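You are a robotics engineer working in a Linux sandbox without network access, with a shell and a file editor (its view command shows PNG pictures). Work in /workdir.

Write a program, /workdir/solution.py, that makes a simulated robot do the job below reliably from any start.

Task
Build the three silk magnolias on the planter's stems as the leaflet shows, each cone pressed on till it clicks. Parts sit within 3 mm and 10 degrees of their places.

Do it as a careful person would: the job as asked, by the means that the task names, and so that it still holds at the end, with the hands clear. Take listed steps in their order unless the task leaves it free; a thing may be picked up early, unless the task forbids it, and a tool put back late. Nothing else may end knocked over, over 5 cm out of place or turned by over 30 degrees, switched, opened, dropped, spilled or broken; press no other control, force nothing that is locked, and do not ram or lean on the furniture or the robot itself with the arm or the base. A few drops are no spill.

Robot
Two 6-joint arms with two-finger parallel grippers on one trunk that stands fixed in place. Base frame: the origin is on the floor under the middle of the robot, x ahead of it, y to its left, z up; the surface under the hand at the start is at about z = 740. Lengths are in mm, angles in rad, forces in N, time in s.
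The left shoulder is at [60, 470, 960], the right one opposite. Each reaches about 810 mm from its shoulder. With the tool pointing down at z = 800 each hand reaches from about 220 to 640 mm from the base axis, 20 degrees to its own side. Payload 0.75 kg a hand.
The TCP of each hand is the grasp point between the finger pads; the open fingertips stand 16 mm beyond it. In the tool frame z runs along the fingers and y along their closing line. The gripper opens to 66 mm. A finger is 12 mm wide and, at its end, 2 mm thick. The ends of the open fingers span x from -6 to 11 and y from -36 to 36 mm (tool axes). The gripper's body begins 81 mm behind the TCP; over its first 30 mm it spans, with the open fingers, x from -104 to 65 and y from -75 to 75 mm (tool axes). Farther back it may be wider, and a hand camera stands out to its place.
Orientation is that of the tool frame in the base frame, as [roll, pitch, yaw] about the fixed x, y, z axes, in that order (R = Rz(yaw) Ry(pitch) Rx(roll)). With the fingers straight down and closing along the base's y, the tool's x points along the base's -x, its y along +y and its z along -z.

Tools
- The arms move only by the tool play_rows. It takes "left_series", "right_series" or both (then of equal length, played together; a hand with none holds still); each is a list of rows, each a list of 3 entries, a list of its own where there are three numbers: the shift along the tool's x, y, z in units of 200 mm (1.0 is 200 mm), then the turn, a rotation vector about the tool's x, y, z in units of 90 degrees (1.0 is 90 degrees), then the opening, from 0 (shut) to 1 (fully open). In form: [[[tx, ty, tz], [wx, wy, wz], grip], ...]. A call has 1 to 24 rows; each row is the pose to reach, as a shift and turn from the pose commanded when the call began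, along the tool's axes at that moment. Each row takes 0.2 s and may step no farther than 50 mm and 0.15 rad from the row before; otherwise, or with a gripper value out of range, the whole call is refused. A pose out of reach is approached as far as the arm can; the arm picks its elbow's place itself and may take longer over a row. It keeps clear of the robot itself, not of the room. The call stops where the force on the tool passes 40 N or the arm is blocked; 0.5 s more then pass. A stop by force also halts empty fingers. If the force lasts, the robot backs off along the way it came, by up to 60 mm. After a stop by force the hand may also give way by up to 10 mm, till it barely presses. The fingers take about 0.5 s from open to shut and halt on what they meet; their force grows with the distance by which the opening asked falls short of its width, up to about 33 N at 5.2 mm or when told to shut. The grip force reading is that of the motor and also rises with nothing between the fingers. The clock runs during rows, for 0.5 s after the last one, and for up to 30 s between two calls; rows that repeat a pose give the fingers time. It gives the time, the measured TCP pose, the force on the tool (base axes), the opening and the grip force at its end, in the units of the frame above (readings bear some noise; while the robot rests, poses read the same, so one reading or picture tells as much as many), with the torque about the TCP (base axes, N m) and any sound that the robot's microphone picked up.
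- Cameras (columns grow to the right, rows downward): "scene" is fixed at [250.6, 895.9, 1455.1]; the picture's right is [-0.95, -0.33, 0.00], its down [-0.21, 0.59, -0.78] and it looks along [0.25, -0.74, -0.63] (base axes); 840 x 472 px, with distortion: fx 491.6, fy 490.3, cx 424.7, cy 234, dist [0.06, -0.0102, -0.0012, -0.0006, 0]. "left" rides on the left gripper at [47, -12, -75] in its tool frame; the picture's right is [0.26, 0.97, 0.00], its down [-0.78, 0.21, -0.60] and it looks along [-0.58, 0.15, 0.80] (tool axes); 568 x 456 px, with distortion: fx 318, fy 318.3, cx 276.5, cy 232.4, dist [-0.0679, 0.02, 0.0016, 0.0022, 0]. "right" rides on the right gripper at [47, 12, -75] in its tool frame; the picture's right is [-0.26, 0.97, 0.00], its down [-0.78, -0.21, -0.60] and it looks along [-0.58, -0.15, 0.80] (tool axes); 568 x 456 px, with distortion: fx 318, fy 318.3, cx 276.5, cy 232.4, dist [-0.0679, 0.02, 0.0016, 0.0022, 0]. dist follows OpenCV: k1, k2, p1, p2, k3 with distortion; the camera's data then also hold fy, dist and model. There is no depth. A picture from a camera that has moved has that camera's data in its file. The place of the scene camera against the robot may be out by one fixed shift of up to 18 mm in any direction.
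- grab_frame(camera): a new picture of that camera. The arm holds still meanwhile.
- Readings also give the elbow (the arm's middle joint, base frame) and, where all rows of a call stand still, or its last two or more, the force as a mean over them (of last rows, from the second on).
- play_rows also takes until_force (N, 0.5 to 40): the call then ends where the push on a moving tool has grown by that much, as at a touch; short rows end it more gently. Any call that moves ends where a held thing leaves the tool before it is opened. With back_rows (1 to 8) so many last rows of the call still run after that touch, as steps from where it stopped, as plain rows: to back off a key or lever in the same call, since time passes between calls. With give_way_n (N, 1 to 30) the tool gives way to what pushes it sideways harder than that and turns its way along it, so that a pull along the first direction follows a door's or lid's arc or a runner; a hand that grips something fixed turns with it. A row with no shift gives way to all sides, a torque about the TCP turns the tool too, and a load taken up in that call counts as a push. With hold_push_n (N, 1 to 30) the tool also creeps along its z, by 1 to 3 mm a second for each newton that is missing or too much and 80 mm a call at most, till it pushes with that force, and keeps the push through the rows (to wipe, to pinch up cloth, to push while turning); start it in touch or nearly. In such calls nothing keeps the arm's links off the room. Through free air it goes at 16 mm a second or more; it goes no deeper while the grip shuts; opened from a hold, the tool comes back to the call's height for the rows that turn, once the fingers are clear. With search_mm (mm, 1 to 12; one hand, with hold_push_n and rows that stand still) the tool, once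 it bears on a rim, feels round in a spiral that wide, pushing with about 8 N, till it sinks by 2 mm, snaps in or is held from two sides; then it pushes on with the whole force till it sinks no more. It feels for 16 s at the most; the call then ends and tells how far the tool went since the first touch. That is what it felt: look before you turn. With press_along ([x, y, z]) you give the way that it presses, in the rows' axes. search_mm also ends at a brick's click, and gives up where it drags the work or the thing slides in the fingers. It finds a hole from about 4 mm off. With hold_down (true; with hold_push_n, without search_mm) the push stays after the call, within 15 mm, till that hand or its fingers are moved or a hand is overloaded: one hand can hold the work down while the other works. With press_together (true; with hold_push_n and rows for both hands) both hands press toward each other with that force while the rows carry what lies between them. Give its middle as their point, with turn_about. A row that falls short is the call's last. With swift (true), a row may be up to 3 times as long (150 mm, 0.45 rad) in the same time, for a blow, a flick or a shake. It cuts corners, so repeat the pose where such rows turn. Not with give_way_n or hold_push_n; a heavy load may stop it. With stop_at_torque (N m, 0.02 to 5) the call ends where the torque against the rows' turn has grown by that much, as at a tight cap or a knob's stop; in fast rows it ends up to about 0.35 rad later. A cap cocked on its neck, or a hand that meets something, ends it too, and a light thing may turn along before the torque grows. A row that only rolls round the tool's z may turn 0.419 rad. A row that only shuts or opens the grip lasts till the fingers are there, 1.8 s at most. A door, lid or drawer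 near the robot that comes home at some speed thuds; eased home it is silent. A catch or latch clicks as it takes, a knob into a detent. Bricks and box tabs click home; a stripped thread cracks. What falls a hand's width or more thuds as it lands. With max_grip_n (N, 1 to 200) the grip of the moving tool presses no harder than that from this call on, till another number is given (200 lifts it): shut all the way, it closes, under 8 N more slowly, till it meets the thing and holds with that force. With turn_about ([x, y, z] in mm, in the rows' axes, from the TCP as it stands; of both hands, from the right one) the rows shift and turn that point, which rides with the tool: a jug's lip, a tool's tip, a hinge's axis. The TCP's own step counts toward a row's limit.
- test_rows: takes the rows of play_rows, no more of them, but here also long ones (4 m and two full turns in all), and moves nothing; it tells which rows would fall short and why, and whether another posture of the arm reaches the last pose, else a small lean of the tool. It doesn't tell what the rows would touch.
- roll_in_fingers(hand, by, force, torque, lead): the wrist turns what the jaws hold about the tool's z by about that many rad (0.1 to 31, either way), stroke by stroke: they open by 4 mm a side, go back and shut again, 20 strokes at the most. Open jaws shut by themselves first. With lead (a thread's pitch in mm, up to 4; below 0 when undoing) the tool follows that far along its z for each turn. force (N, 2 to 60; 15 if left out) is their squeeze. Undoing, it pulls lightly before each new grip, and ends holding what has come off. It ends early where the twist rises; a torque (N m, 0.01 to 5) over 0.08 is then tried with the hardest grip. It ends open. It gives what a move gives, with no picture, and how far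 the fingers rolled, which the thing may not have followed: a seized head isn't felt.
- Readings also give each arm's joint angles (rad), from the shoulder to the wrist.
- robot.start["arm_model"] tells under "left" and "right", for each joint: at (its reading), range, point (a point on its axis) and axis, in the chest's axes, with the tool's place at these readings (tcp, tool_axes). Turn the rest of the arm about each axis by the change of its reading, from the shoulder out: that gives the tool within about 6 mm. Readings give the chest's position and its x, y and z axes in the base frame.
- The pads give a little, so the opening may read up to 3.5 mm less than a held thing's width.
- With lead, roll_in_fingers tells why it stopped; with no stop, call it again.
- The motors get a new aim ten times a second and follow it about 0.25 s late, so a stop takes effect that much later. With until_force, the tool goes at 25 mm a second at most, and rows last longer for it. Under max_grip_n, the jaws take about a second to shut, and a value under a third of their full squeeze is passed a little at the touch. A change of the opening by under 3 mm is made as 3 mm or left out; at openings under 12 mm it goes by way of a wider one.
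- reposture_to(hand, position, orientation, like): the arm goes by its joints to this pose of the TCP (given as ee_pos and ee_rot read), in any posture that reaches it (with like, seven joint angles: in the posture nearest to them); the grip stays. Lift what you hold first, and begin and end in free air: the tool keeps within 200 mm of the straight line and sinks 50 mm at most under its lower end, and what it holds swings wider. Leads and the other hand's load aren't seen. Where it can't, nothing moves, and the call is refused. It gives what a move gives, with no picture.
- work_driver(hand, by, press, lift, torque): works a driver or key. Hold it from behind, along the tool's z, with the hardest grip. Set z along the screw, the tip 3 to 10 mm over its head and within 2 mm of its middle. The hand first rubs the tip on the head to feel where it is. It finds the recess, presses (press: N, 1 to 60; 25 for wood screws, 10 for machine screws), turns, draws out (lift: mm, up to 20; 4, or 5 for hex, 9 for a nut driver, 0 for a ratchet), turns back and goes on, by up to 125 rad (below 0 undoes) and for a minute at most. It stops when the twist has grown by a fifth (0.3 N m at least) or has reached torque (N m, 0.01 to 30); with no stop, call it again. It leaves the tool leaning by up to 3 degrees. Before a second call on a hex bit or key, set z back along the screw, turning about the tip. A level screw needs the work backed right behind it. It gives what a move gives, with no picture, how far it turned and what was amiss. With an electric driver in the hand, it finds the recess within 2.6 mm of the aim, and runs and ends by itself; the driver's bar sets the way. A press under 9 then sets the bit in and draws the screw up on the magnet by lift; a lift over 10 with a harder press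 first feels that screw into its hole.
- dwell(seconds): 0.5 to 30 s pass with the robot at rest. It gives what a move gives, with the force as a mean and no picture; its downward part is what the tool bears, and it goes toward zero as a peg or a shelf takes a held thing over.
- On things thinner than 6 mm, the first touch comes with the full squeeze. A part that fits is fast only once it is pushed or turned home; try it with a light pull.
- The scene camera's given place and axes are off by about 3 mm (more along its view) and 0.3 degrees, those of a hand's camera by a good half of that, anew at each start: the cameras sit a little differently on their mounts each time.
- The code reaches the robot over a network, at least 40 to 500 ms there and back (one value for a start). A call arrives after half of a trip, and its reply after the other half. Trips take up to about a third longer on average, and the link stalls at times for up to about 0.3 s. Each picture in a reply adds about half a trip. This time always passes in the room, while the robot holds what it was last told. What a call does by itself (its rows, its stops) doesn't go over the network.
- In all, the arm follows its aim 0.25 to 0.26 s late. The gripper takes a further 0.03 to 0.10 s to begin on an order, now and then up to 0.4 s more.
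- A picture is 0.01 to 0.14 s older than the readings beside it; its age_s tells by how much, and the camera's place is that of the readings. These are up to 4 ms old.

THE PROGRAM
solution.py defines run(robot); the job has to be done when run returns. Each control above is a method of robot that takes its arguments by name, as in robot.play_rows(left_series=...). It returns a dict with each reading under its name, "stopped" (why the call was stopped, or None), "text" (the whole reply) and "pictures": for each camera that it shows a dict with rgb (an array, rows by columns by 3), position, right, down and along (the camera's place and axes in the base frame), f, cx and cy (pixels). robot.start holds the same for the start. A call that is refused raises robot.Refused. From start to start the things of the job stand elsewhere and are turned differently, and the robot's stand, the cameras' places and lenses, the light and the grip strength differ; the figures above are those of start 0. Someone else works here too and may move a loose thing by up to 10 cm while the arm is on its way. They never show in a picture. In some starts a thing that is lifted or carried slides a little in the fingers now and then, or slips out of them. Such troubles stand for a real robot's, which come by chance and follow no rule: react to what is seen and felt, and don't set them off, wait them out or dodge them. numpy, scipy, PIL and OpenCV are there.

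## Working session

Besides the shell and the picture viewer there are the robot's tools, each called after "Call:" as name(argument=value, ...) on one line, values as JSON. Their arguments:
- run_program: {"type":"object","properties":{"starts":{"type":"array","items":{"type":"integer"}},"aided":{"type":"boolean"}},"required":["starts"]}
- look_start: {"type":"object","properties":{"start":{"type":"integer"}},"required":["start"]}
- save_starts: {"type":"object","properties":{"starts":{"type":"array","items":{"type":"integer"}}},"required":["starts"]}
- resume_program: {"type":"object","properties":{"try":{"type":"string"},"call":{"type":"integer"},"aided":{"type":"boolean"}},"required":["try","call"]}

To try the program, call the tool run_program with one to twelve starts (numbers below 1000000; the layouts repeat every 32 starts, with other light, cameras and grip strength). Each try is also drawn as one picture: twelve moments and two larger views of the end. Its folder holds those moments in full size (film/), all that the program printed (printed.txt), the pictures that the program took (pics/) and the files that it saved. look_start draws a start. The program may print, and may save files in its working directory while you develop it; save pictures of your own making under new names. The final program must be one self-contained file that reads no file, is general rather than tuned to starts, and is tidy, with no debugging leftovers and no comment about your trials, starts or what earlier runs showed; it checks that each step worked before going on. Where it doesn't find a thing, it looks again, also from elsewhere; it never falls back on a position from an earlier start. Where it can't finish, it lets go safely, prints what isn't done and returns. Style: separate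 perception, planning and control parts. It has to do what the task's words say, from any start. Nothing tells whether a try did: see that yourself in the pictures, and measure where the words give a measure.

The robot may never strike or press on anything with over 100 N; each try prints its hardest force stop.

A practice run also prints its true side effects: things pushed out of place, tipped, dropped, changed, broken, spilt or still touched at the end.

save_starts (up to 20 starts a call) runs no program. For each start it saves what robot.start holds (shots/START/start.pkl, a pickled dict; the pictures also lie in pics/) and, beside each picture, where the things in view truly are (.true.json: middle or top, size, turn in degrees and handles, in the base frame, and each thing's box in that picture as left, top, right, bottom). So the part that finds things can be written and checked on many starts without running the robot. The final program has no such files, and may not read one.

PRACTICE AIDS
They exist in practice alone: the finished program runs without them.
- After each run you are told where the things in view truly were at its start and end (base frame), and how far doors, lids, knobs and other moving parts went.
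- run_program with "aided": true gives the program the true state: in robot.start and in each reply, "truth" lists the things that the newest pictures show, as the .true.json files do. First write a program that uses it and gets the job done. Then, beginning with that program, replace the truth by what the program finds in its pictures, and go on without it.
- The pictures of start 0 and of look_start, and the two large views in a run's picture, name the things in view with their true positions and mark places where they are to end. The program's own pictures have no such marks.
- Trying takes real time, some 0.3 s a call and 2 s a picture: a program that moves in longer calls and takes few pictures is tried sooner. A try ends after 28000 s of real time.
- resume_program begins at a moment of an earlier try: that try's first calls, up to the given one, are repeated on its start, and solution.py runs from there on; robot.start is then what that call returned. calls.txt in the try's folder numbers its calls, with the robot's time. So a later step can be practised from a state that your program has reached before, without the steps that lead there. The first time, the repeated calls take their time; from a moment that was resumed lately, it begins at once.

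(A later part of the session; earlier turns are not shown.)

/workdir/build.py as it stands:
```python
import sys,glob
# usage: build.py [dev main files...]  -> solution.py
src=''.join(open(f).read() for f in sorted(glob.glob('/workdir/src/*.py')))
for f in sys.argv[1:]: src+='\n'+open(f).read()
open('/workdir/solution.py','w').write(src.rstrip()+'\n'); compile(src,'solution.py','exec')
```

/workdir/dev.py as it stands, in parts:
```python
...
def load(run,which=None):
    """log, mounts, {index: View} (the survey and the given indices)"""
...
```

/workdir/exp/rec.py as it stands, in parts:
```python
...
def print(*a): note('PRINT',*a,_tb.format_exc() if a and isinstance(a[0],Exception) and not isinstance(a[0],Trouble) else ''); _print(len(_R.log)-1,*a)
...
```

Call:
run_program(starts=[117,118,119,120,121,122,123,124,125,126,127,128])

```text
start 117: the program ran to its end; ended at 1032 s after 591 calls; force stops 0; side effects: none; picture: runs/041_start117/film.png
truly, at the start (base frame, mm): stem planter middle [536.0, 74.0, 847.0], turned -93.0 degrees; leaf pair middle [606.0, 299.0, 746.0], turned -40.0 degrees; wide petal ring middle [398.0, 428.0, 751.0], turned -98.0 degrees; narrow petal ring middle [325.0, -276.0, 756.0], turned -95.0 degrees; stamen ring middle [335.0, 57.0, 745.0], turned 82.0 degrees; leaf pair middle [645.0, 43.0, 746.0], turned -102.0 degrees; wide petal ring middle [370.0, 230.0, 751.0], turned -132.0 degrees; narrow petal ring middle [568.0, -261.0, 756.0], turned 93.0 degrees; stamen ring middle [288.0, -129.0, 745.0], turned 64.0 degrees; leaf pair middle [410.0, -261.0, 746.0], turned -90.0 degrees; wide petal ring middle [545.0, 435.0, 751.0], turned -95.0 degrees; narrow petal ring middle [371.0, -128.0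, 756.0], turned 154.0 degrees; stamen ring middle [317.0, 110.0, 745.0], turned -97.0 degrees; flower cone middle [405.0, -2.0, 748.0], turned -38.0 degrees; flower cone middle [713.0, -190.0, 748.0], turned 5.0 degrees; flower cone middle [544.0, -109.0, 748.0], turned -36.0 degrees
truly, at the end (base frame, mm): stem planter middle [483.0, 113.0, 847.0], turned -94.0 degrees; leaf pair middle [491.0, 236.0, 861.0], turned -95.0 degrees; wide petal ring middle [492.0, 237.0, 878.0], turned 24.0 degrees; narrow petal ring middle [474.0, -10.0, 895.0], turned 147.0 degrees; stamen ring middle [483.0, 112.0, 941.0], turned 11.0 degrees; leaf pair middle [483.0, 112.0, 906.0], turned -92.0 degrees; wide petal ring middle [482.0, 113.0, 923.0], turned 146.0 degrees; narrow petal ring middle [482.0, 113.0, 940.0], turned 146.0 degrees; stamen ring middle [475.0, -11.0, 896.0], turned -99.0 degrees; leaf pair middle [476.0, -11.0, 861.0], turned 87.0 degrees; wide petal ring middle [474.0, -10.0, 878.0], turned 147.0 degrees; narrow petal ring middle [490.0, 237.0, 895.0], turned 145.0 degrees; stamen ring middle [491.0, 236.0, 896.0], turned 109.0 degrees; flower cone middle [483.0, 113.0, 959.0], turned -116.0 degrees; flower cone middle [475.0, -11.0, 914.0], turned 159.0 degrees; flower cone middle [491.0, 237.0, 914.0], turned 86.0 degrees

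start 118: the program ran to its end; ended at 828 s after 494 calls; force stops 0; side effects: none; picture: runs/041_start118/film.png
truly, at the start (base frame, mm): stem planter middle [559.0, -17.0, 847.0], turned -96.0 degrees; leaf pair middle [626.0, 187.0, 746.0], turned -173.0 degrees; wide petal ring middle [413.0, 316.0, 751.0], turned 142.0 degrees; narrow petal ring middle [301.0, -367.0, 756.0], turned 89.0 degrees; stamen ring middle [351.0, -140.0, 745.0], turned 25.0 degrees; leaf pair middle [544.0, -232.0, 746.0], turned 38.0 degrees; wide petal ring middle [309.0, 125.0, 751.0], turned 89.0 degrees; narrow petal ring middle [459.0, -355.0, 756.0], turned 61.0 degrees; stamen ring middle [440.0, 191.0, 745.0], turned 87.0 degrees; leaf pair middle [758.0, -326.0, 746.0], turned -160.0 degrees; wide petal ring middle [670.0, 352.0, 751.0], turned 113.0 degrees; narrow petal ring middle [328.0, -218.0, 756.0], turned 88.0 degrees; stamen ring middle [438.0, -142.0, 745.0], turned 164.0 degrees; flower cone middle [408.0, 42.0, 748.0], turned -165.0 degrees; flower cone middle [312.0, 15.0, 748.0], turned -58.0 degrees; flower cone middle [462.0, 50.0, 748.0], turned 163.0 degrees
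truly, at the end (base frame, mm): stem planter middle [559.0, -17.0, 847.0], turned -96.0 degrees; leaf pair middle [572.0, 106.0, 861.0], turned -96.0 degrees; wide petal ring middle [572.0, 105.0, 878.0], turned -96.0 degrees; narrow petal ring middle [572.0, 106.0, 895.0], turned -96.0 degrees; stamen ring middle [548.0, -140.0, 896.0], turned -142.0 degrees; leaf pair middle [547.0, -140.0, 861.0], turned 86.0 degrees; wide petal ring middle [561.0, -16.0, 923.0], turned 23.0 degrees; narrow petal ring middle [559.0, -19.0, 940.0], turned -94.0 degrees; stamen ring middle [572.0, 107.0, 896.0], turned -35.0 degrees; leaf pair middle [559.0, -16.0, 906.0], turned -95.0 degrees; wide petal ring middle [549.0, -139.0, 878.0], turned 26.0 degrees; narrow petal ring middle [547.0, -141.0, 895.0], turned -96.0 degrees; stamen ring middle [560.0, -17.0, 941.0], turned -130.0 degrees; flower cone middle [572.0, 107.0, 914.0], turned 99.0 degrees; flower cone middle [547.0, -140.0, 914.0], turned -81.0 degrees; flower cone middle [559.0, -17.0, 959.0], turned 150.0 degrees
289 the pink narrow petal ring sits too far askew in the fingers

start 119: the program ran to its end; ended at 1052 s after 542 calls; force stops 0; side effects: none; picture: runs/041_start119/film.png
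truly, at the start (base frame, mm): stem planter middle [572.0, 5.0, 847.0], turned -62.0 degrees; leaf pair middle [574.0, 203.0, 746.0], turned 179.0 degrees; wide petal ring middle [344.0, 333.0, 751.0], turned -85.0 degrees; narrow petal ring middle [370.0, -275.0, 756.0], turned 46.0 degrees; stamen ring middle [401.0, 10.0, 745.0], turned -15.0 degrees; leaf pair middle [506.0, -217.0, 746.0], turned 116.0 degrees; wide petal ring middle [352.0, 131.0, 751.0], turned -64.0 degrees; narrow petal ring middle [500.0, -371.0, 756.0], turned -75.0 degrees; stamen ring middle [277.0, -293.0, 745.0], turned -55.0 degrees; leaf pair middle [730.0, -330.0, 746.0], turned 122.0 degrees; wide petal ring middle [602.0, 315.0, 751.0], turned -88.0 degrees; narrow petal ring middle [373.0, -111.0, 756.0], turned -84.0 degrees; stamen ring middle [294.0, -147.0, 745.0], turned -18.0 degrees; flower cone middle [349.0, -44.0, 748.0], turned 178.0 degrees; flower cone middle [349.0, -363.0, 748.0], turned -50.0 degrees; flower cone middle [344.0, -184.0, 748.0], turned -25.0 degrees
truly, at the end (base frame, mm): stem planter middle [556.0, 31.0, 847.0], turned -62.0 degrees; leaf pair middle [498.0, 139.0, 861.0], turned -65.0 degrees; wide petal ring middle [499.0, 141.0, 878.0], turned 54.0 degrees; narrow petal ring middle [615.0, -78.0, 895.0], turned 176.0 degrees; stamen ring middle [498.0, 139.0, 896.0], turned 9.0 degrees; leaf pair middle [557.0, 30.0, 906.0], turned -62.0 degrees; wide petal ring middle [555.0, 30.0, 923.0], turned 179.0 degrees; narrow petal ring middle [556.0, 30.0, 940.0], turned 180.0 degrees; stamen ring middle [616.0, -79.0, 896.0], turned 144.0 degrees; leaf pair middle [615.0, -78.0, 861.0], turned 119.0 degrees; wide petal ring middle [614.0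, -78.0, 878.0], turned 178.0 degrees; narrow petal ring middle [498.0, 138.0, 895.0], turned -63.0 degrees; stamen ring middle [556.0, 30.0, 941.0], turned 48.0 degrees; flower cone middle [498.0, 140.0, 914.0], turned 63.0 degrees; flower cone middle [556.0, 31.0, 959.0], turned -161.0 degrees; flower cone middle [615.0, -79.0, 914.0], turned -120.0 degrees
82 the fingers missed the leaf pair
85 the leaf pair isn't where it was

start 120: the program ran to its end; ended at 847 s after 515 calls; force stops 0; side effects: none; picture: runs/041_start120/film.png
truly, at the start (base frame, mm): stem planter middle [571.0, -19.0, 847.0], turned 100.0 degrees; leaf pair middle [605.0, 253.0, 746.0], turned -74.0 degrees; wide petal ring middle [342.0, 336.0, 751.0], turned -104.0 degrees; narrow petal ring middle [325.0, -344.0, 756.0], turned 90.0 degrees; stamen ring middle [371.0, 3.0, 745.0], turned 8.0 degrees; leaf pair middle [425.0, -61.0, 746.0], turned -84.0 degrees; wide petal ring middle [311.0, 178.0, 751.0], turned 80.0 degrees; narrow petal ring middle [443.0, -420.0, 756.0], turned -150.0 degrees; stamen ring middle [312.0, -95.0, 745.0], turned -156.0 degrees; leaf pair middle [573.0, -343.0, 746.0], turned -2.0 degrees; wide petal ring middle [492.0, 327.0, 751.0], turned -83.0 degrees; narrow petal ring middle [390.0, -237.0, 756.0], turned -17.0 degrees; stamen ring middle [663.0, -254.0, 745.0], turned -108.0 degrees; flower cone middle [363.0, -101.0, 748.0], turned -80.0 degrees; flower cone middle [470.0, 141.0, 748.0], turned 73.0 degrees; flower cone middle [324.0, 67.0, 748.0], turned -32.0 degrees
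truly, at the end (base frame, mm): stem planter middle [571.0, -19.0, 847.0], turned 100.0 degrees; leaf pair middle [550.0, 103.0, 861.0], turned -80.0 degrees; wide petal ring middle [552.0, 104.0, 878.0], turned 41.0 degrees; narrow petal ring middle [550.0, 102.0, 895.0], turned -80.0 degrees; stamen ring middle [550.0, 104.0, 896.0], turned 67.0 degrees; leaf pair middle [591.0, -141.0, 861.0], turned -79.0 degrees; wide petal ring middle [572.0, -18.0, 923.0], turned 39.0 degrees; narrow petal ring middle [572.0, -18.0, 940.0], turned 39.0 degrees; stamen ring middle [592.0, -141.0, 896.0], turned 74.0 degrees; leaf pair middle [571.0, -19.0, 906.0], turned 98.0 degrees; wide petal ring middle [592.0, -140.0, 878.0], turned 40.0 degrees; narrow petal ring middle [590.0, -141.0, 895.0], turned 163.0 degrees; stamen ring middle [571.0, -19.0, 941.0], turned -131.0 degrees; flower cone middle [591.0, -141.0, 914.0], turned -76.0 degrees; flower cone middle [571.0, -19.0, 959.0], turned 127.0 degrees; flower cone middle [550.0, 103.0, 914.0], turned 67.0 degrees
282 the narrow petal ring isn't where it was

start 121: the program ran to its end; ended at 856 s after 559 calls; force stops 0; side effects: none; picture: runs/041_start121/film.png
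truly, at the start (base frame, mm): stem planter middle [469.0, 27.0, 847.0], turned 139.0 degrees; leaf pair middle [539.0, 276.0, 746.0], turned -176.0 degrees; wide petal ring middle [358.0, 383.0, 751.0], turned -80.0 degrees; narrow petal ring middle [387.0, -322.0, 756.0], turned -97.0 degrees; stamen ring middle [572.0, 205.0, 745.0], turned -151.0 degrees; leaf pair middle [504.0, -170.0, 746.0], turned 147.0 degrees; wide petal ring middle [372.0, 241.0, 751.0], turned -49.0 degrees; narrow petal ring middle [511.0, -298.0, 756.0], turned -13.0 degrees; stamen ring middle [306.0, 70.0, 745.0], turned 93.0 degrees; leaf pair middle [699.0, -261.0, 746.0], turned -16.0 degrees; wide petal ring middle [489.0, 397.0, 751.0], turned -94.0 degrees; narrow petal ring middle [370.0, -206.0, 756.0], turned 119.0 degrees; stamen ring middle [277.0, 123.0, 745.0], turned 18.0 degrees; flower cone middle [298.0, -300.0, 748.0], turned 120.0 degrees; flower cone middle [262.0, 45.0, 748.0], turned -142.0 degrees; flower cone middle [291.0, -7.0, 748.0], turned 38.0 degrees
truly, at the end (base frame, mm): stem planter middle [469.0, 27.0, 847.0], turned 139.0 degrees; leaf pair middle [375.0, 108.0, 861.0], turned 135.0 degrees; wide petal ring middle [375.0, 110.0, 878.0], turned 78.0 degrees; narrow petal ring middle [375.0, 110.0, 895.0], turned 77.0 degrees; stamen ring middle [375.0, 108.0, 896.0], turned 179.0 degrees; leaf pair middle [563.0, -54.0, 861.0], turned 138.0 degrees; wide petal ring middle [469.0, 29.0, 923.0], turned 82.0 degrees; narrow petal ring middle [469.0, 28.0, 940.0], turned 82.0 degrees; stamen ring middle [562.0, -54.0, 896.0], turned 73.0 degrees; leaf pair middle [469.0, 27.0, 906.0], turned -39.0 degrees; wide petal ring middle [561.0,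 -55.0, 878.0], turned -163.0 degrees; narrow petal ring middle [564.0, -55.0, 895.0], turned -42.0 degrees; stamen ring middle [469.0, 27.0, 941.0], turned 163.0 degrees; flower cone middle [562.0, -54.0, 914.0], turned -84.0 degrees; flower cone middle [469.0, 27.0, 959.0], turned 103.0 degrees; flower cone middle [375.0, 108.0, 914.0], turned -128.0 degrees

start 122: the program ran to its end; ended at 1196 s after 554 calls; force stops 0; side effects: none; picture: runs/041_start122/film.png
truly, at the start (base frame, mm): stem planter middle [583.0, 117.0, 847.0], turned 112.0 degrees; leaf pair middle [509.0, 307.0, 746.0], turned -5.0 degrees; wide petal ring middle [406.0, 445.0, 751.0], turned -88.0 degrees; narrow petal ring middle [361.0, -285.0, 756.0], turned 130.0 degrees; stamen ring middle [285.0, -120.0, 745.0], turned 153.0 degrees; leaf pair middle [491.0, -124.0, 746.0], turned -64.0 degrees; wide petal ring middle [310.0, 212.0, 751.0], turned 113.0 degrees; narrow petal ring middle [531.0, -299.0, 756.0], turned -104.0 degrees; stamen ring middle [345.0, -120.0, 745.0], turned 56.0 degrees; leaf pair middle [681.0, -192.0, 746.0], turned -79.0 degrees; wide petal ring middle [548.0, 425.0, 751.0], turned 150.0 degrees; narrow petal ring middle [378.0, -22.0, 756.0], turned -82.0 degrees; stamen ring middle [300.0, 1.0, 745.0], turned 29.0 degrees; flower cone middle [437.0, 152.0, 748.0], turned 89.0 degrees; flower cone middle [590.0, -83.0, 748.0], turned -6.0 degrees; flower cone middle [441.0, 106.0, 748.0], turned -147.0 degrees
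truly, at the end (base frame, mm): stem planter middle [558.0, 136.0, 847.0], turned 86.0 degrees; leaf pair middle [567.0, 260.0, 861.0], turned 86.0 degrees; wide petal ring middle [568.0, 261.0, 878.0], turned 25.0 degrees; narrow petal ring middle [550.0, 12.0, 895.0], turned -94.0 degrees; stamen ring middle [550.0, 13.0, 896.0], turned -25.0 degrees; leaf pair middle [550.0, 13.0, 861.0], turned -94.0 degrees; wide petal ring middle [558.0, 134.0, 923.0], turned -93.0 degrees; narrow petal ring middle [558.0, 135.0, 940.0], turned -95.0 degrees; stamen ring middle [558.0, 136.0, 941.0], turned 128.0 degrees; leaf pair middle [558.0, 136.0, 906.0], turned 86.0 degrees; wide petal ring middle [550.0, 11.0, 878.0], turned -96.0 degrees; narrow petal ring middle [567.0, 258.0, 895.0], turned -96.0 degrees; stamen ring middle [567.0, 260.0, 896.0], turned 114.0 degrees; flower cone middle [558.0, 136.0, 959.0], turned 177.0 degrees; flower cone middle [550.0, 13.0, 914.0], turned -135.0 degrees; flower cone middle [567.0, 260.0, 914.0], turned 58.0 degrees

start 123: the program ran to its end; ended at 901 s after 516 calls; force stops 0; side effects: none; picture: runs/041_start123/film.png
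truly, at the start (base frame, mm): stem planter middle [458.0, 179.0, 847.0], turned 91.0 degrees; leaf pair middle [567.0, 285.0, 746.0], turned -110.0 degrees; wide petal ring middle [310.0, 497.0, 751.0], turned -86.0 degrees; narrow petal ring middle [304.0, -229.0, 756.0], turned -173.0 degrees; stamen ring middle [468.0, -36.0, 745.0], turned 152.0 degrees; leaf pair middle [520.0, -226.0, 746.0], turned -110.0 degrees; wide petal ring middle [307.0, 330.0, 751.0], turned 48.0 degrees; narrow petal ring middle [414.0, -219.0, 756.0], turned -68.0 degrees; stamen ring middle [322.0, 124.0, 745.0], turned -163.0 degrees; leaf pair middle [686.0, -155.0, 746.0], turned 51.0 degrees; wide petal ring middle [565.0, 481.0, 751.0], turned 14.0 degrees; narrow petal ring middle [300.0, -99.0, 756.0], turned 148.0 degrees; stamen ring middle [400.0, -2.0, 745.0], turned 103.0 degrees; flower cone middle [554.0, 174.0, 748.0], turned 160.0 degrees; flower cone middle [342.0, 175.0, 748.0], turned 13.0 degrees; flower cone middle [290.0, 17.0, 748.0], turned 11.0 degrees
truly, at the end (base frame, mm): stem planter middle [458.0, 179.0, 847.0], turned 91.0 degrees; leaf pair middle [457.0, 303.0, 861.0], turned -90.0 degrees; wide petal ring middle [458.0, 304.0, 878.0], turned 30.0 degrees; narrow petal ring middle [455.0, 304.0, 895.0], turned 150.0 degrees; stamen ring middle [459.0, 55.0, 896.0], turned 101.0 degrees; leaf pair middle [459.0, 55.0, 861.0], turned -89.0 degrees; wide petal ring middle [458.0, 177.0, 923.0], turned -88.0 degrees; narrow petal ring middle [458.0, 177.0, 940.0], turned -88.0 degrees; stamen ring middle [456.0, 303.0, 896.0], turned 90.0 degrees; leaf pair middle [458.0, 179.0, 906.0], turned 92.0 degrees; wide petal ring middle [459.0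, 53.0, 878.0], turned -90.0 degrees; narrow petal ring middle [459.0, 54.0, 895.0], turned -92.0 degrees; stamen ring middle [458.0, 179.0, 941.0], turned 138.0 degrees; flower cone middle [457.0, 303.0, 914.0], turned 40.0 degrees; flower cone middle [458.0, 179.0, 959.0], turned -157.0 degrees; flower cone middle [459.0, 55.0, 914.0], turned -137.0 degrees
216 the narrow petal ring isn't where it was

start 124: the program ran to its end; ended at 1009 s after 561 calls; force stops 0; side effects: none; picture: runs/041_start124/film.png
truly, at the start (base frame, mm): stem planter middle [511.0, 70.0, 847.0], turned -91.0 degrees; leaf pair middle [539.0, 306.0, 746.0], turned -114.0 degrees; wide petal ring middle [387.0, 440.0, 751.0], turned -91.0 degrees; narrow petal ring middle [350.0, -308.0, 756.0], turned 152.0 degrees; stamen ring middle [347.0, 210.0, 745.0], turned 111.0 degrees; leaf pair middle [587.0, -179.0, 746.0], turned 4.0 degrees; wide petal ring middle [349.0, 301.0, 751.0], turned 86.0 degrees; narrow petal ring middle [578.0, -310.0, 756.0], turned 155.0 degrees; stamen ring middle [313.0, 41.0, 745.0], turned 93.0 degrees; leaf pair middle [457.0, -195.0, 746.0], turned -85.0 degrees; wide petal ring middle [554.0, 443.0, 751.0], turned -89.0 degrees; narrow petal ring middle [336.0, -176.0, 756.0], turned -158.0 degrees; stamen ring middle [615.0, 102.0, 745.0], turned -175.0 degrees; flower cone middle [628.0, -29.0, 748.0], turned 51.0 degrees; flower cone middle [439.0, 256.0, 748.0], turned 143.0 degrees; flower cone middle [373.0, 148.0, 748.0], turned 83.0 degrees
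truly, at the end (base frame, mm): stem planter middle [489.0, 68.0, 847.0], turned -101.0 degrees; leaf pair middle [512.0, 189.0, 861.0], turned -102.0 degrees; wide petal ring middle [514.0, 191.0, 878.0], turned 20.0 degrees; narrow petal ring middle [467.0, -53.0, 895.0], turned 19.0 degrees; stamen ring middle [489.0, 68.0, 941.0], turned 5.0 degrees; leaf pair middle [466.0, -54.0, 861.0], turned 80.0 degrees; wide petal ring middle [489.0, 66.0, 923.0], turned -99.0 degrees; narrow petal ring middle [490.0, 67.0, 940.0], turned -99.0 degrees; stamen ring middle [466.0, -54.0, 896.0], turned 78.0 degrees; leaf pair middle [489.0, 68.0, 906.0], turned -99.0 degrees; wide petal ring middle [465.0, -53.0, 878.0], turned 139.0 degrees; narrow petal ring middle [512.0, 189.0, 895.0], turned -103.0 degrees; stamen ring middle [513.0, 190.0, 896.0], turned -158.0 degrees; flower cone middle [489.0, 68.0, 959.0], turned -118.0 degrees; flower cone middle [466.0, -54.0, 914.0], turned -49.0 degrees; flower cone middle [512.0, 190.0, 914.0], turned 47.0 degrees

start 125: the program ran to its end; ended at 1185 s after 626 calls; force stops 0; side effects: none; picture: runs/041_start125/film.png
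truly, at the start (base frame, mm): stem planter middle [541.0, -29.0, 847.0], turned -102.0 degrees; leaf pair middle [545.0, 189.0, 746.0], turned -25.0 degrees; wide petal ring middle [341.0, 339.0, 751.0], turned 176.0 degrees; narrow petal ring middle [364.0, -404.0, 756.0], turned 34.0 degrees; stamen ring middle [300.0, -68.0, 745.0], turned 134.0 degrees; leaf pair middle [534.0, -237.0, 746.0], turned 9.0 degrees; wide petal ring middle [375.0, 157.0, 751.0], turned -1.0 degrees; narrow petal ring middle [552.0, -346.0, 756.0], turned 10.0 degrees; stamen ring middle [403.0, -253.0, 745.0], turned 139.0 degrees; leaf pair middle [662.0, -316.0, 746.0], turned -79.0 degrees; wide petal ring middle [673.0, 341.0, 751.0], turned 139.0 degrees; narrow petal ring middle [362.0, -155.0, 756.0], turned -73.0 degrees; stamen ring middle [414.0, 247.0, 745.0], turned 100.0 degrees; flower cone middle [374.0, -33.0, 748.0], turned 50.0 degrees; flower cone middle [349.0, 66.0, 748.0], turned -66.0 degrees; flower cone middle [428.0, 7.0, 748.0], turned 89.0 degrees
truly, at the end (base frame, mm): stem planter middle [541.0, -29.0, 847.0], turned -102.0 degrees; leaf pair middle [566.0, 92.0, 861.0], turned -101.0 degrees; wide petal ring middle [567.0, 92.0, 878.0], turned 14.0 degrees; narrow petal ring middle [516.0, -151.0, 895.0], turned -102.0 degrees; stamen ring middle [516.0, -150.0, 896.0], turned 7.0 degrees; leaf pair middle [541.0, -29.0, 906.0], turned -101.0 degrees; wide petal ring middle [540.0, -28.0, 923.0], turned 138.0 degrees; narrow petal ring middle [542.0, -28.0, 940.0], turned 14.0 degrees; stamen ring middle [541.0, -29.0, 941.0], turned 28.0 degrees; leaf pair middle [516.0, -150.0, 861.0], turned -100.0 degrees; wide petal ring middle [515.0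, -150.0, 878.0], turned 141.0 degrees; narrow petal ring middle [566.0, 92.0, 895.0], turned -101.0 degrees; stamen ring middle [566.0, 92.0, 896.0], turned -125.0 degrees; flower cone middle [748.0, -551.0, 747.0], turned 44.0 degrees; flower cone middle [516.0, -150.0, 914.0], turned -98.0 degrees; flower cone middle [566.0, 92.0, 914.0], turned 116.0 degrees
107 the fingers missed the leaf pair
160 the pink wide petal ring isn't where it was
278 the left arm was stopped: stopped in row 9 (left hand): the held thing left the tool; the commanded pose is now the measured one
519 the cone has shifted in the fingers
521 the right arm was stopped: stopped in row 6 (right hand): the held thing left the tool; the commanded pose is now the measured one
626 Not done: stem 2 still lacks: cone

start 126: the program ran to its end; ended at 1204 s after 619 calls; force stops 0; side effects: none; picture: runs/041_start126/film.png
truly, at the start (base frame, mm): stem planter middle [569.0, -1.0, 847.0], turned 96.0 degrees; leaf pair middle [602.0, 302.0, 746.0], turned 66.0 degrees; wide petal ring middle [378.0, 436.0, 751.0], turned -90.0 degrees; narrow petal ring middle [313.0, -273.0, 756.0], turned 11.0 degrees; stamen ring middle [351.0, 129.0, 745.0], turned 140.0 degrees; leaf pair middle [436.0, -17.0, 746.0], turned 128.0 degrees; wide petal ring middle [364.0, 239.0, 751.0], turned -67.0 degrees; narrow petal ring middle [467.0, -273.0, 756.0], turned -124.0 degrees; stamen ring middle [551.0, 181.0, 745.0], turned 158.0 degrees; leaf pair middle [601.0, -238.0, 746.0], turned 7.0 degrees; wide petal ring middle [529.0, 452.0, 751.0], turned -91.0 degrees; narrow petal ring middle [342.0, -161.0, 756.0], turned -165.0 degrees; stamen ring middle [323.0, -8.0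, 745.0], turned -132.0 degrees; flower cone middle [275.0, -20.0, 748.0], turned -12.0 degrees; flower cone middle [453.0, -175.0, 748.0], turned -135.0 degrees; flower cone middle [485.0, 194.0, 748.0], turned -94.0 degrees
truly, at the end (base frame, mm): stem planter middle [548.0, 12.0, 847.0], turned 88.0 degrees; leaf pair middle [553.0, 136.0, 861.0], turned 90.0 degrees; wide petal ring middle [555.0, 136.0, 878.0], turned 30.0 degrees; narrow petal ring middle [554.0, 136.0, 895.0], turned 26.0 degrees; stamen ring middle [549.0, 12.0, 941.0], turned 63.0 degrees; leaf pair middle [549.0, 12.0, 906.0], turned -93.0 degrees; wide petal ring middle [547.0, 13.0, 923.0], turned 146.0 degrees; narrow petal ring middle [550.0, 13.0, 940.0], turned 30.0 degrees; stamen ring middle [554.0, 136.0, 896.0], turned -173.0 degrees; leaf pair middle [544.0, -111.0, 861.0], turned 90.0 degrees; wide petal ring middle [544.0, -113.0, 878.0], turned -90.0 degrees; narrow petal ring middle [545.0, -111.0, 895.0], turned 27.0 degrees; stamen ring middle [544.0, -111.0, 896.0], turned 144.0 degrees; flower cone middle [544.0, -112.0, 914.0], turned -94.0 degrees; flower cone middle [553.0, 136.0, 914.0], turned 110.0 degrees; flower cone middle [548.0, 12.0, 959.0], turned 129.0 degrees
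344 the right arm was stopped: stopped in row 5 (right hand): the held thing left the tool; the commanded pose is now the measured one

start 127: the program ran to its end; ended at 948 s after 504 calls; force stops 0; side effects: none; picture: runs/041_start127/film.png
truly, at the start (base frame, mm): stem planter middle [564.0, 45.0, 847.0], turned 92.0 degrees; leaf pair middle [301.0, -9.0, 746.0], turned -90.0 degrees; wide petal ring middle [350.0, 396.0, 751.0], turned -85.0 degrees; narrow petal ring middle [379.0, -255.0, 756.0], turned -4.0 degrees; stamen ring middle [467.0, 55.0, 745.0], turned 106.0 degrees; leaf pair middle [645.0, -218.0, 746.0], turned -100.0 degrees; wide petal ring middle [355.0, 233.0, 751.0], turned -51.0 degrees; narrow petal ring middle [417.0, -376.0, 756.0], turned 45.0 degrees; stamen ring middle [457.0, -46.0, 745.0], turned -167.0 degrees; leaf pair middle [583.0, -315.0, 746.0], turned -90.0 degrees; wide petal ring middle [525.0, 285.0, 751.0], turned -164.0 degrees; narrow petal ring middle [452.0, -144.0, 756.0], turned 110.0 degrees; stamen ring middle [480.0, 154.0, 745.0], turned -166.0 degrees; flower cone middle [395.0, 72.0, 748.0], turned 98.0 degrees; flower cone middle [586.0, -155.0, 748.0], turned -31.0 degrees; flower cone middle [532.0, -249.0, 748.0], turned -8.0 degrees
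truly, at the end (base frame, mm): stem planter middle [564.0, 45.0, 847.0], turned 92.0 degrees; leaf pair middle [560.0, 168.0, 861.0], turned 92.0 degrees; wide petal ring middle [562.0, 170.0, 878.0], turned 35.0 degrees; narrow petal ring middle [569.0, -80.0, 895.0], turned -86.0 degrees; stamen ring middle [569.0, -79.0, 896.0], turned 135.0 degrees; leaf pair middle [564.0, 45.0, 906.0], turned 91.0 degrees; wide petal ring middle [563.0, 46.0, 923.0], turned 149.0 degrees; narrow petal ring middle [564.0, 44.0, 940.0], turned -87.0 degrees; stamen ring middle [560.0, 169.0, 896.0], turned 171.0 degrees; leaf pair middle [569.0, -79.0, 861.0], turned -87.0 degrees; wide petal ring middle [569.0, -80.0, 878.0], turned -86.0 degrees; narrow petal ring middle [559.0, 169.0, 895.0], turned 153.0 degrees; stamen ring middle [564.0, 45.0, 941.0], turned 167.0 degrees; flower cone middle [560.0, 169.0, 914.0], turned 102.0 degrees; flower cone middle [568.0, -79.0, 914.0], turned -126.0 degrees; flower cone middle [564.0, 45.0, 959.0], turned -127.0 degrees

start 128: the program ran to its end; ended at 907 s after 541 calls; force stops 0; side effects: none; picture: runs/041_start128/film.png
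truly, at the start (base frame, mm): stem planter middle [612.0, 124.0, 847.0], turned 97.0 degrees; leaf pair middle [519.0, 245.0, 746.0], turned 89.0 degrees; wide petal ring middle [421.0, 451.0, 751.0], turned -94.0 degrees; narrow petal ring middle [391.0, -268.0, 756.0], turned -82.0 degrees; stamen ring middle [437.0, 129.0, 745.0], turned -171.0 degrees; leaf pair middle [590.0, -90.0, 746.0], turned -35.0 degrees; wide petal ring middle [368.0, 283.0, 751.0], turned 62.0 degrees; narrow petal ring middle [495.0, -246.0, 756.0], turned -7.0 degrees; stamen ring middle [398.0, 0.0, 745.0], turned -30.0 degrees; leaf pair middle [714.0, -249.0, 746.0], turned -125.0 degrees; wide petal ring middle [588.0, 425.0, 751.0], turned -160.0 degrees; narrow petal ring middle [399.0, -100.0, 756.0], turned -52.0 degrees; stamen ring middle [508.0, 130.0, 745.0], turned -80.0 degrees; flower cone middle [394.0, -186.0, 748.0], turned 179.0 degrees; flower cone middle [394.0, 140.0, 748.0], turned -50.0 degrees; flower cone middle [302.0, -269.0, 748.0], turned 89.0 degrees
truly, at the end (base frame, mm): stem planter middle [578.0, 93.0, 847.0], turned 73.0 degrees; leaf pair middle [616.0, 211.0, 861.0], turned 73.0 degrees; wide petal ring middle [618.0, 211.0, 878.0], turned 10.0 degrees; narrow petal ring middle [617.0, 211.0, 895.0], turned 11.0 degrees; stamen ring middle [542.0, -26.0, 896.0], turned 172.0 degrees; leaf pair middle [578.0, 93.0, 906.0], turned 70.0 degrees; wide petal ring middle [578.0, 91.0, 923.0], turned -110.0 degrees; narrow petal ring middle [577.0, 93.0, 940.0], turned 131.0 degrees; stamen ring middle [616.0, 211.0, 896.0], turned -11.0 degrees; leaf pair middle [542.0, -25.0, 861.0], turned -108.0 degrees; wide petal ring middle [541.0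, -27.0, 878.0], turned -109.0 degrees; narrow petal ring middle [543.0, -25.0, 895.0], turned 12.0 degrees; stamen ring middle [579.0, 93.0, 941.0], turned -139.0 degrees; flower cone middle [578.0, 93.0, 959.0], turned 97.0 degrees; flower cone middle [616.0, 211.0, 914.0], turned 119.0 degrees; flower cone middle [541.0, -25.0, 914.0], turned -110.0 degrees
```

```bash
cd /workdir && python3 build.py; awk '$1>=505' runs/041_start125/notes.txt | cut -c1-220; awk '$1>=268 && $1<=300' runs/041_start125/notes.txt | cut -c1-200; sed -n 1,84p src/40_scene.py
```

```text
506 866 MOVE cone [ 351. -114.] right [  0. -40.] -> 0 2.6
508 871   pinS [0.5 0.2]
511 879   refind (array([-1. , -1.8]), '-0') 
514 884   grip 13.6 [ 349.5 -116.   751. ]
516 886   hold (array([-0.5, -0. , -0.2]), '3.7') w 13.6 
519 897   hold (array([-3. ,  0.1, -1.6]), '7.2') w 12.8 
519 897 PRINT the cone has shifted in the fingers 
521 905 EVENT stopped in row 6 (right hand): the held thing left the tool; the commanded pose is now the measured one thud, thud
521 905 PRINT the right arm was stopped: stopped in row 6 (right hand): the held thing left the tool; the commanded pose is now the measured one 
526 912 look right [ 331. -189. 1076.] missing [('cone', False, 1)]
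528 916 look right [ 397. -246. 1080.] missing [('cone', False, 1)]
530 921 look right [ 246.  -91. 1075.] missing [('cone', False, 1)]
532 926 look right [ 494. -392. 1056.] missing [('cone', False, 1)]
536 935 look left [ 247.  125. 1080.] missing [('cone', False, 1)]
538 942 look left [ 633.  589. 1078.] missing [('cone', False, 1)]
541 950 look right [ 346. -394. 1078.] missing [('cone', False, 1)]
544 957 look left [ 380.  379. 1081.] missing [('cone', False, 1)]
547 965 look right [ 155.  -47. 1079.] missing [('cone', False, 1)]
550 973 look left [ 461.  418. 1081.] missing [('cone', False, 1)]
553 980 look right [ 303.  -42. 1142.] missing [('cone', False, 1)]
556 988 look right [ 576. -170. 1077.] missing [('cone', False, 1)]
559 996 look left [ 407.  119. 1084.] missing [('cone', False, 1)]
561 999 look left [ 516.  260. 1060.] missing [('cone', False, 1)]
561 999 planter 4 [536.91 -26.01  -1.76] 222 0.80 []
564 1007 look right [ 571. -466. 1078.] missing [('cone', False, 1)]
567 1016 look left [ 633.  589. 1083.] missing [('cone', False, 1)]
570 1026 look right [ 632. -305. 1081.] missing [('cone', False, 1)]
573 1035 look left [ 243.  109. 1079.] missing [('cone', False, 1)]
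575 1040 look left [ 377.  544. 1083.] missing [('cone', False, 1)]
577 1044 look left [ 646.  447. 1086.] missing [('cone', False, 1)]
580 1054 look right [ 156.  -69. 1082.] missing [('cone', False, 1)]
583 1063 look right [ 656. -451. 1079.] missing [('cone', False, 1)]
586 1072 look left [ 476.  562. 1141.] missing [('cone', False, 1)]
589 1082 look right [ 180.   40. 1076.] missing [('cone', False, 1)]
591 1088 look right [ 302.  -43. 1138.] missing [('cone', False, 1)]
594 1095 look right [ 576. -170. 1076.] missing [('cone', False, 1)]
597 1104 look left [ 407.  118. 1084.] missing [('cone', False, 1)]
599 1107 look left [ 515.  262. 1061.] missing [('cone', False, 1)]
599 1107 planter 4 [537.23 -25.98  -1.76] 255 0.91 []
602 1116 look right [ 623. -307. 1082.] missing [('cone', False, 1)]
604 1123 look right [ 556. -462. 1079.] missing [('cone', False, 1)]
606 1129 look right [ 158.  -69. 1081.] missing [('cone', False, 1)]
609 1138 look left [ 633.  591. 1082.] missing [('cone', False, 1)]
611 1143 look left [ 439.  516. 1057.] missing [('cone', False, 1)]
614 1153 look right [ 181.   42. 1077.] missing [('cone', False, 1)]
616 1159 look right [ 465. -469. 1137.] missing [('cone', False, 1)]
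619 1165 look left [ 500.  393. 1060.] missing [('cone', False, 1)]
622 1173 look right [ 646. -448. 1082.] missing [('cone', False, 1)]
625 1181 look left [ 209.  130. 1061.] missing [('cone', False, 1)]
626 1185 PRINT Not done: stem 2 still lacks: cone 
626 1185 END
269 465   refind (array([-0.3, -0.2]), '-1') 
275 474   grip 12.1 [ 358.  -151.9  752.2]
277 476   hold (array([0.3, 0.5, 0.4]), '1.2') w 12.1 
278 479 EVENT stopped in row 9 (left hand): the held thing left the tool; the commanded pose is now the measured one thud
278 479 PRINT the left arm was stopped: stopped in row 9 (left hand): the held thing left the tool; the commanded pose is now the measured one 
285 493 look right [ 333.  -34. 1140.] missing [('narrow petal ring', False, 1)]
287 498 look right [ 343. -199. 1076.] missing [('narrow petal ring', False, 1)]
288 502 MOVE narrow petal ring [ 346. -126.] left [265.  30.] -> -1 1.0
291 509   refind (array([-0.2,  0.1]), '0') 
295 515   grip 12.1 [ 346.2 -126.1  753.6]
297 517   hold (array([-0.5,  0.3,  0.7]), '-0.2') w 12.1 


# =============================================================================
# Perception: the whole scene
# =============================================================================

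class Ground:
    """Where the table is bare, and how high whatever else there is may stand."""

    STEP = 5.0
    CLUTTER = 25.0      # the height granted to unknown things
    SLOPE = 2.5         # of the leaflet, which leans back from its lower edge

    def __init__(self):
        self.grid = level_grid(WORK_LOW, WORK_HIGH, self.STEP, TABLE)
        self.wood = np.zeros(self.grid.shape[:2], bool)
        self.known = self.wood.copy()
        self.unseen = np.ones(self.wood.shape)      # how much a place wants another look
        self._derive()

    def add_view(self, view, planter):
        tints, eye = view.tints(self.grid), view.camera.origin
        self.wood |= ndimage.binary_opening(is_wood(tints) & (unit(eye - self.grid)[..., 2] > 0.45), np.ones((4, 4)))
        self.unseen[np.isfinite(tints[0]) & good_sight(eye, self.grid) & planter.shows(eye, self.grid)] *= 0.35
        self._derive()

    def doubt(self, place, radius, weight):
        """Asks for another look round a place."""
        near = np.linalg.norm((self.grid - place)[..., :2], axis=-1) < radius
        self.unseen[near] = np.maximum(self.unseen[near], weight)

    def wanted_points(self):
        """Points all over the table, and how much each wants another look."""
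        on_table = (ndimage.distance_transform_edt(~self.wood) * self.STEP < 55) & (self.height < TABLE + 100)
        weights = cv2.blur(self.unseen * np.where(on_table, 1.0, 0.02), (5, 5))
        return self.grid[2::5, 2::5].reshape(-1, 3), weights[2::5, 2::5].ravel()

    def add_blocks(self, blocks):
        """Notes that the table is hidden by known things only round these blocks."""
        self.known |= nearest_block(self.grid, blocks) < 15
        self._derive()

    def _derive(self):
        foreign = ndimage.binary_opening(np.pad(~(self.wood | self.known), 3, "edge"), np.ones((3, 3)))
        foreign = foreign[3:-3, 3:-3]
        enclosed = ndimage.binary_fill_holes(ndimage.binary_closing(self.wood, np.ones((3, 3))))
        self.level = ~foreign & (enclosed | self.known)
        flanked = (self.wood.cumsum(1) > 0) & (self.wood[:, ::-1].cumsum(1)[:, ::-1] > 0)
        behind = foreign & (flanked | ~self.wood.any(1, keepdims=True)) & (self.grid[..., 0] > 640)
        behind[-1] = True
        labels, _ = ndimage.label(ndimage.binary_opening(np.pad(behind, 6, "edge"), np.ones((7, 7)))[6:-6, 6:-6])
        leaflet = np.isin(labels, labels[-1][labels[-1] > 0])
        rise = self.SLOPE * self.STEP * np.cumsum(leaflet, axis=0)
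        self.height = TABLE + ndimage.maximum_filter(np.maximum(self.CLUTTER * foreign, rise), 3)

    def cells(self, points):
        index = np.round((points[..., :2] - WORK_LOW) / self.STEP).astype(int)
        return tuple(np.moveaxis(np.clip(index, 0, np.array(self.wood.shape) - 1), -1, 0))


def block_distance(x, y, block):
    """Level distances to an upright block with round corners, which is given as
    (x, y, yaw, half length, half width, corner radius, top)."""
    at_x, at_y, yaw, length, width, radius, _ = map(float, block)
    dx, dy, c, s = x - at_x, y - at_y, float(np.cos(yaw)), float(np.sin(yaw))
    along, across = np.maximum(abs(dx * c + dy * s) - length, 0), np.maximum(abs(dy * c - dx * s) - width, 0)
    return np.sqrt(along ** 2 + across ** 2) - radius


def nearest_block(points, blocks):
    """Level distances from points to the nearest of some blocks."""
    x, y = (points[..., k].astype(np.float32) for k in range(2))
    return np.min([block_distance(x, y, block) for block in blocks], axis=0)


def part_block(part):
    radius = {LEAF: 16.5, CONE: 8.0}.get(part.kind, part.kind.radius)
    top = part.middle[2] + 12 if part.kind is CONE else part.origin[2] + part.kind.height
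    return (*part.middle[:2], part.yaw, part.kind.radius - radius, 0.0, radius, top)


def box_block(pose):
    return (*pose, *Planter.BOX[:2], 0.0, TABLE + Planter.BOX[2])
```

View /workdir/runs/041_start125/film.png

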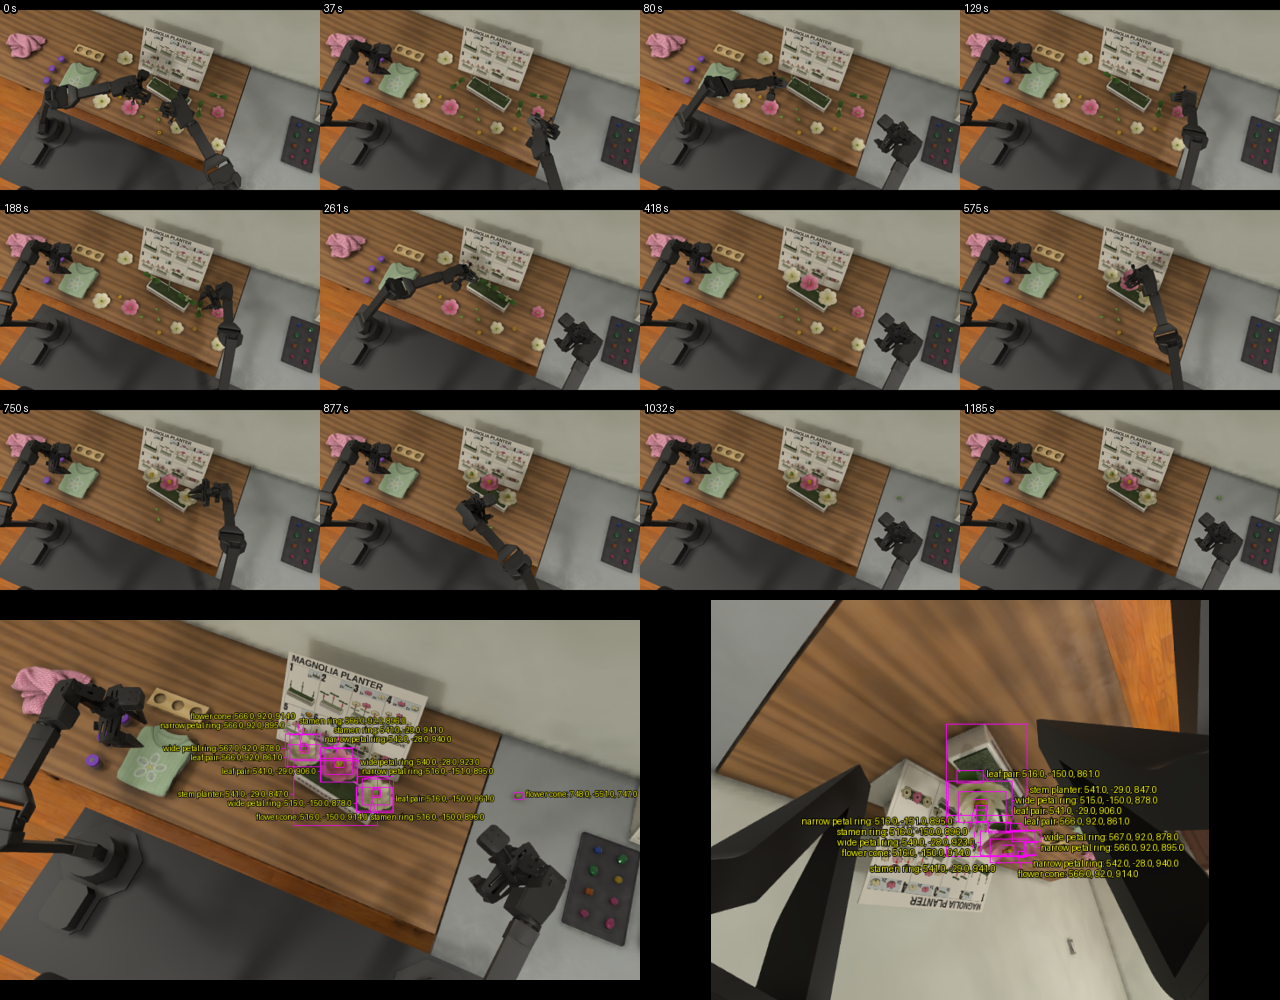

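```bash
cd /workdir && export OMP_NUM_THREADS=1 && cat > t_slip.py <<'E'
from dev import *
import re
n=0; runs=0
for d in sorted(glob.glob('runs/0*')):
    if not os.path.exists(d+'/notes.txt') or not 16<=int(d[5:8]) or int(d[5:8]) in (24,26,27,28,29,30,31,33,34,35,36,37,38): continue
    runs+=1
    N=[l.rstrip() for l in open(d+'/notes.txt') if l[0].isdigit()]; L=None; cur=''; since=[]
    for k,l in enumerate(N):
        if 'MOVE' in l: cur=l; since=[]
        since.append(l)
        if 'EVENT' in l and 'left the tool' in l:
            L=L or pickle.load(open(d+'/log.pkl','rb')); i=int(l.split()[0]); side='left' if 'left hand' in l else 'right'
            p=np.array(L[i][2][side+'_ee_pos']); p0=np.array([x for x in L[:i] if side+'_ee_pos' in x[2]][-1][2][side+'_ee_pos']); rows=len(L[i][1].get(side+'_series',[]))
            kind=cur.split('MOVE ')[1].split(' [')[0]
            nxt=[m for m in N[k:] if 'MOVE '+kind in m][:1]
            w=[re.search(r' w ([\d.]+)',m).group(1) for m in since if ' hold ' in m]
            g=[m.split('grip')[1].split()[0] for m in since if ' grip ' in m]
            print(d[5:],i,kind,'grip',g,w,'row',re.search(r'row (\d+)',l).group(1),'/',rows,'from',p0.round(),'at',p.round(),l.split('one')[-1],'| next',nxt and nxt[0].split('MOVE')[1][:45])
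print(runs)
E
python3 t_slip.py
```

```text
017_start2 251 leaf pair grip ['12.0'] ['12.0', '12.0'] row 4 / 9 from [ 498. -209.  870.] at [ 496. -209.  905.]  | next  leaf pair [ 649. -251.] right [140.  25.] ->
018_start13 85 stamen ring grip ['22.9'] ['22.9'] row 5 / 6 from [424. 212. 815.] at [352. 153. 810.]  | next []
019_start30 127 leaf pair grip ['12.4', '21.2'] ['12.4', '12.4'] row 9 / 9 from [524. 138. 870.] at [524. 138. 945.]  | next  leaf pair [ 610. -234.] right [85. 25.] -> -
021_start2 353 pink wide petal ring grip ['12.0'] ['11.9'] row 5 / 24 from [619. 375. 817.] at [633. 376. 949.]  thud | next  pink wide petal ring [639. 383.] left [40. 3Traceback (most recent call last):
  File "/workdir/t_slip.py", line 14, in <module>
    kind=cur.split('MOVE ')[1].split(' [')[0]
         ~~~~~~~~~~~~~~~~~~^^^
IndexError: list index out of range
```

```bash
cd /workdir && export OMP_NUM_THREADS=1 && sed -i "s/kind=cur.split('MOVE ')\[1\].split(' \[')\[0\]/kind=cur.split('MOVE ')[1].split(' [')[0] if cur else 'SHIFT'/" t_slip.py && python3 t_slip.py | cut -c1-230; cat slides.py | head -30
```

```text
017_start2 251 leaf pair grip ['12.0'] ['12.0', '12.0'] row 4 / 9 from [ 498. -209.  870.] at [ 496. -209.  905.]  | next  leaf pair [ 649. -251.] right [140.  25.] ->
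018_start13 85 stamen ring grip ['22.9'] ['22.9'] row 5 / 6 from [424. 212. 815.] at [352. 153. 810.]  | next []
019_start30 127 leaf pair grip ['12.4', '21.2'] ['12.4', '12.4'] row 9 / 9 from [524. 138. 870.] at [524. 138. 945.]  | next  leaf pair [ 610. -234.] right [85. 25.] -> -
021_start2 353 pink wide petal ring grip ['12.0'] ['11.9'] row 5 / 24 from [619. 375. 817.] at [633. 376. 949.]  thud | next  pink wide petal ring [639. 383.] left [40. 3
021_start26 194 SHIFT grip ['5.8', '5.8', '5.8', '5.8', '5.8', '5.8'] [] row 11 / 22 from [523. 244. 915.] at [547. 234. 931.]  | next []
022_start32 483 cone grip ['13.5'] ['13.5'] row 24 / 24 from [377. 166. 806.] at [ 470.  156. 1000.]  thud | next  cone [ 393. -184.] right [180.   0.] -> [350
041_start125 278 narrow petal ring grip ['12.1'] ['12.1'] row 9 / 24 from [ 353. -154.  822.] at [ 336. -121.  994.]  thud | next  narrow petal ring [ 346. -126.] left [265.  
041_start125 521 cone grip ['13.6'] ['13.6', '12.8'] row 6 / 24 from [ 443. -141. 1022.] at [ 413. -166. 1029.]  thud, thud | next []
041_start126 344 narrow petal ring grip ['11.9'] [] row 5 / 7 from [ 314. -277.  764.] at [ 315. -278.  812.]  | next  narrow petal ring [ 320. -270.] right [200. 
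100
import re,glob,sys,collections
import numpy as np
N=collections.Counter()
for f in sorted(sum([glob.glob(f'runs/{g}/notes.txt') for g in sys.argv[1:]],[])):
    for l in open(f):
        if ' MOVE ' in l: mv=l.strip(); k=0; N[re.search(r'MOVE (?:pink )?(\w+)',l).group(1)]+=1
        m=re.search(r"hold \(array\(\[(.*?)\]\), '(.*?)'\) w (\S+) (.*)",l)
        if m:
            d=np.array(eval('['+m.group(1)+']')); k+=1
            if np.linalg.norm(d)>2.8 or abs(float(m.group(2)))>6: print(f.split('/')[1],l.split()[0],mv.split('MOVE')[1][:70],'#%d'%k,d,m.group(2),m.group(3),m.group(4)[:50])
        if 'left the tool' in l and 'EVENT' in l or 'slipped' in l: print(f.split('/')[1],l.split()[0],'   LEFT',mv.split('MOVE')[1][:70])
print(N)
```

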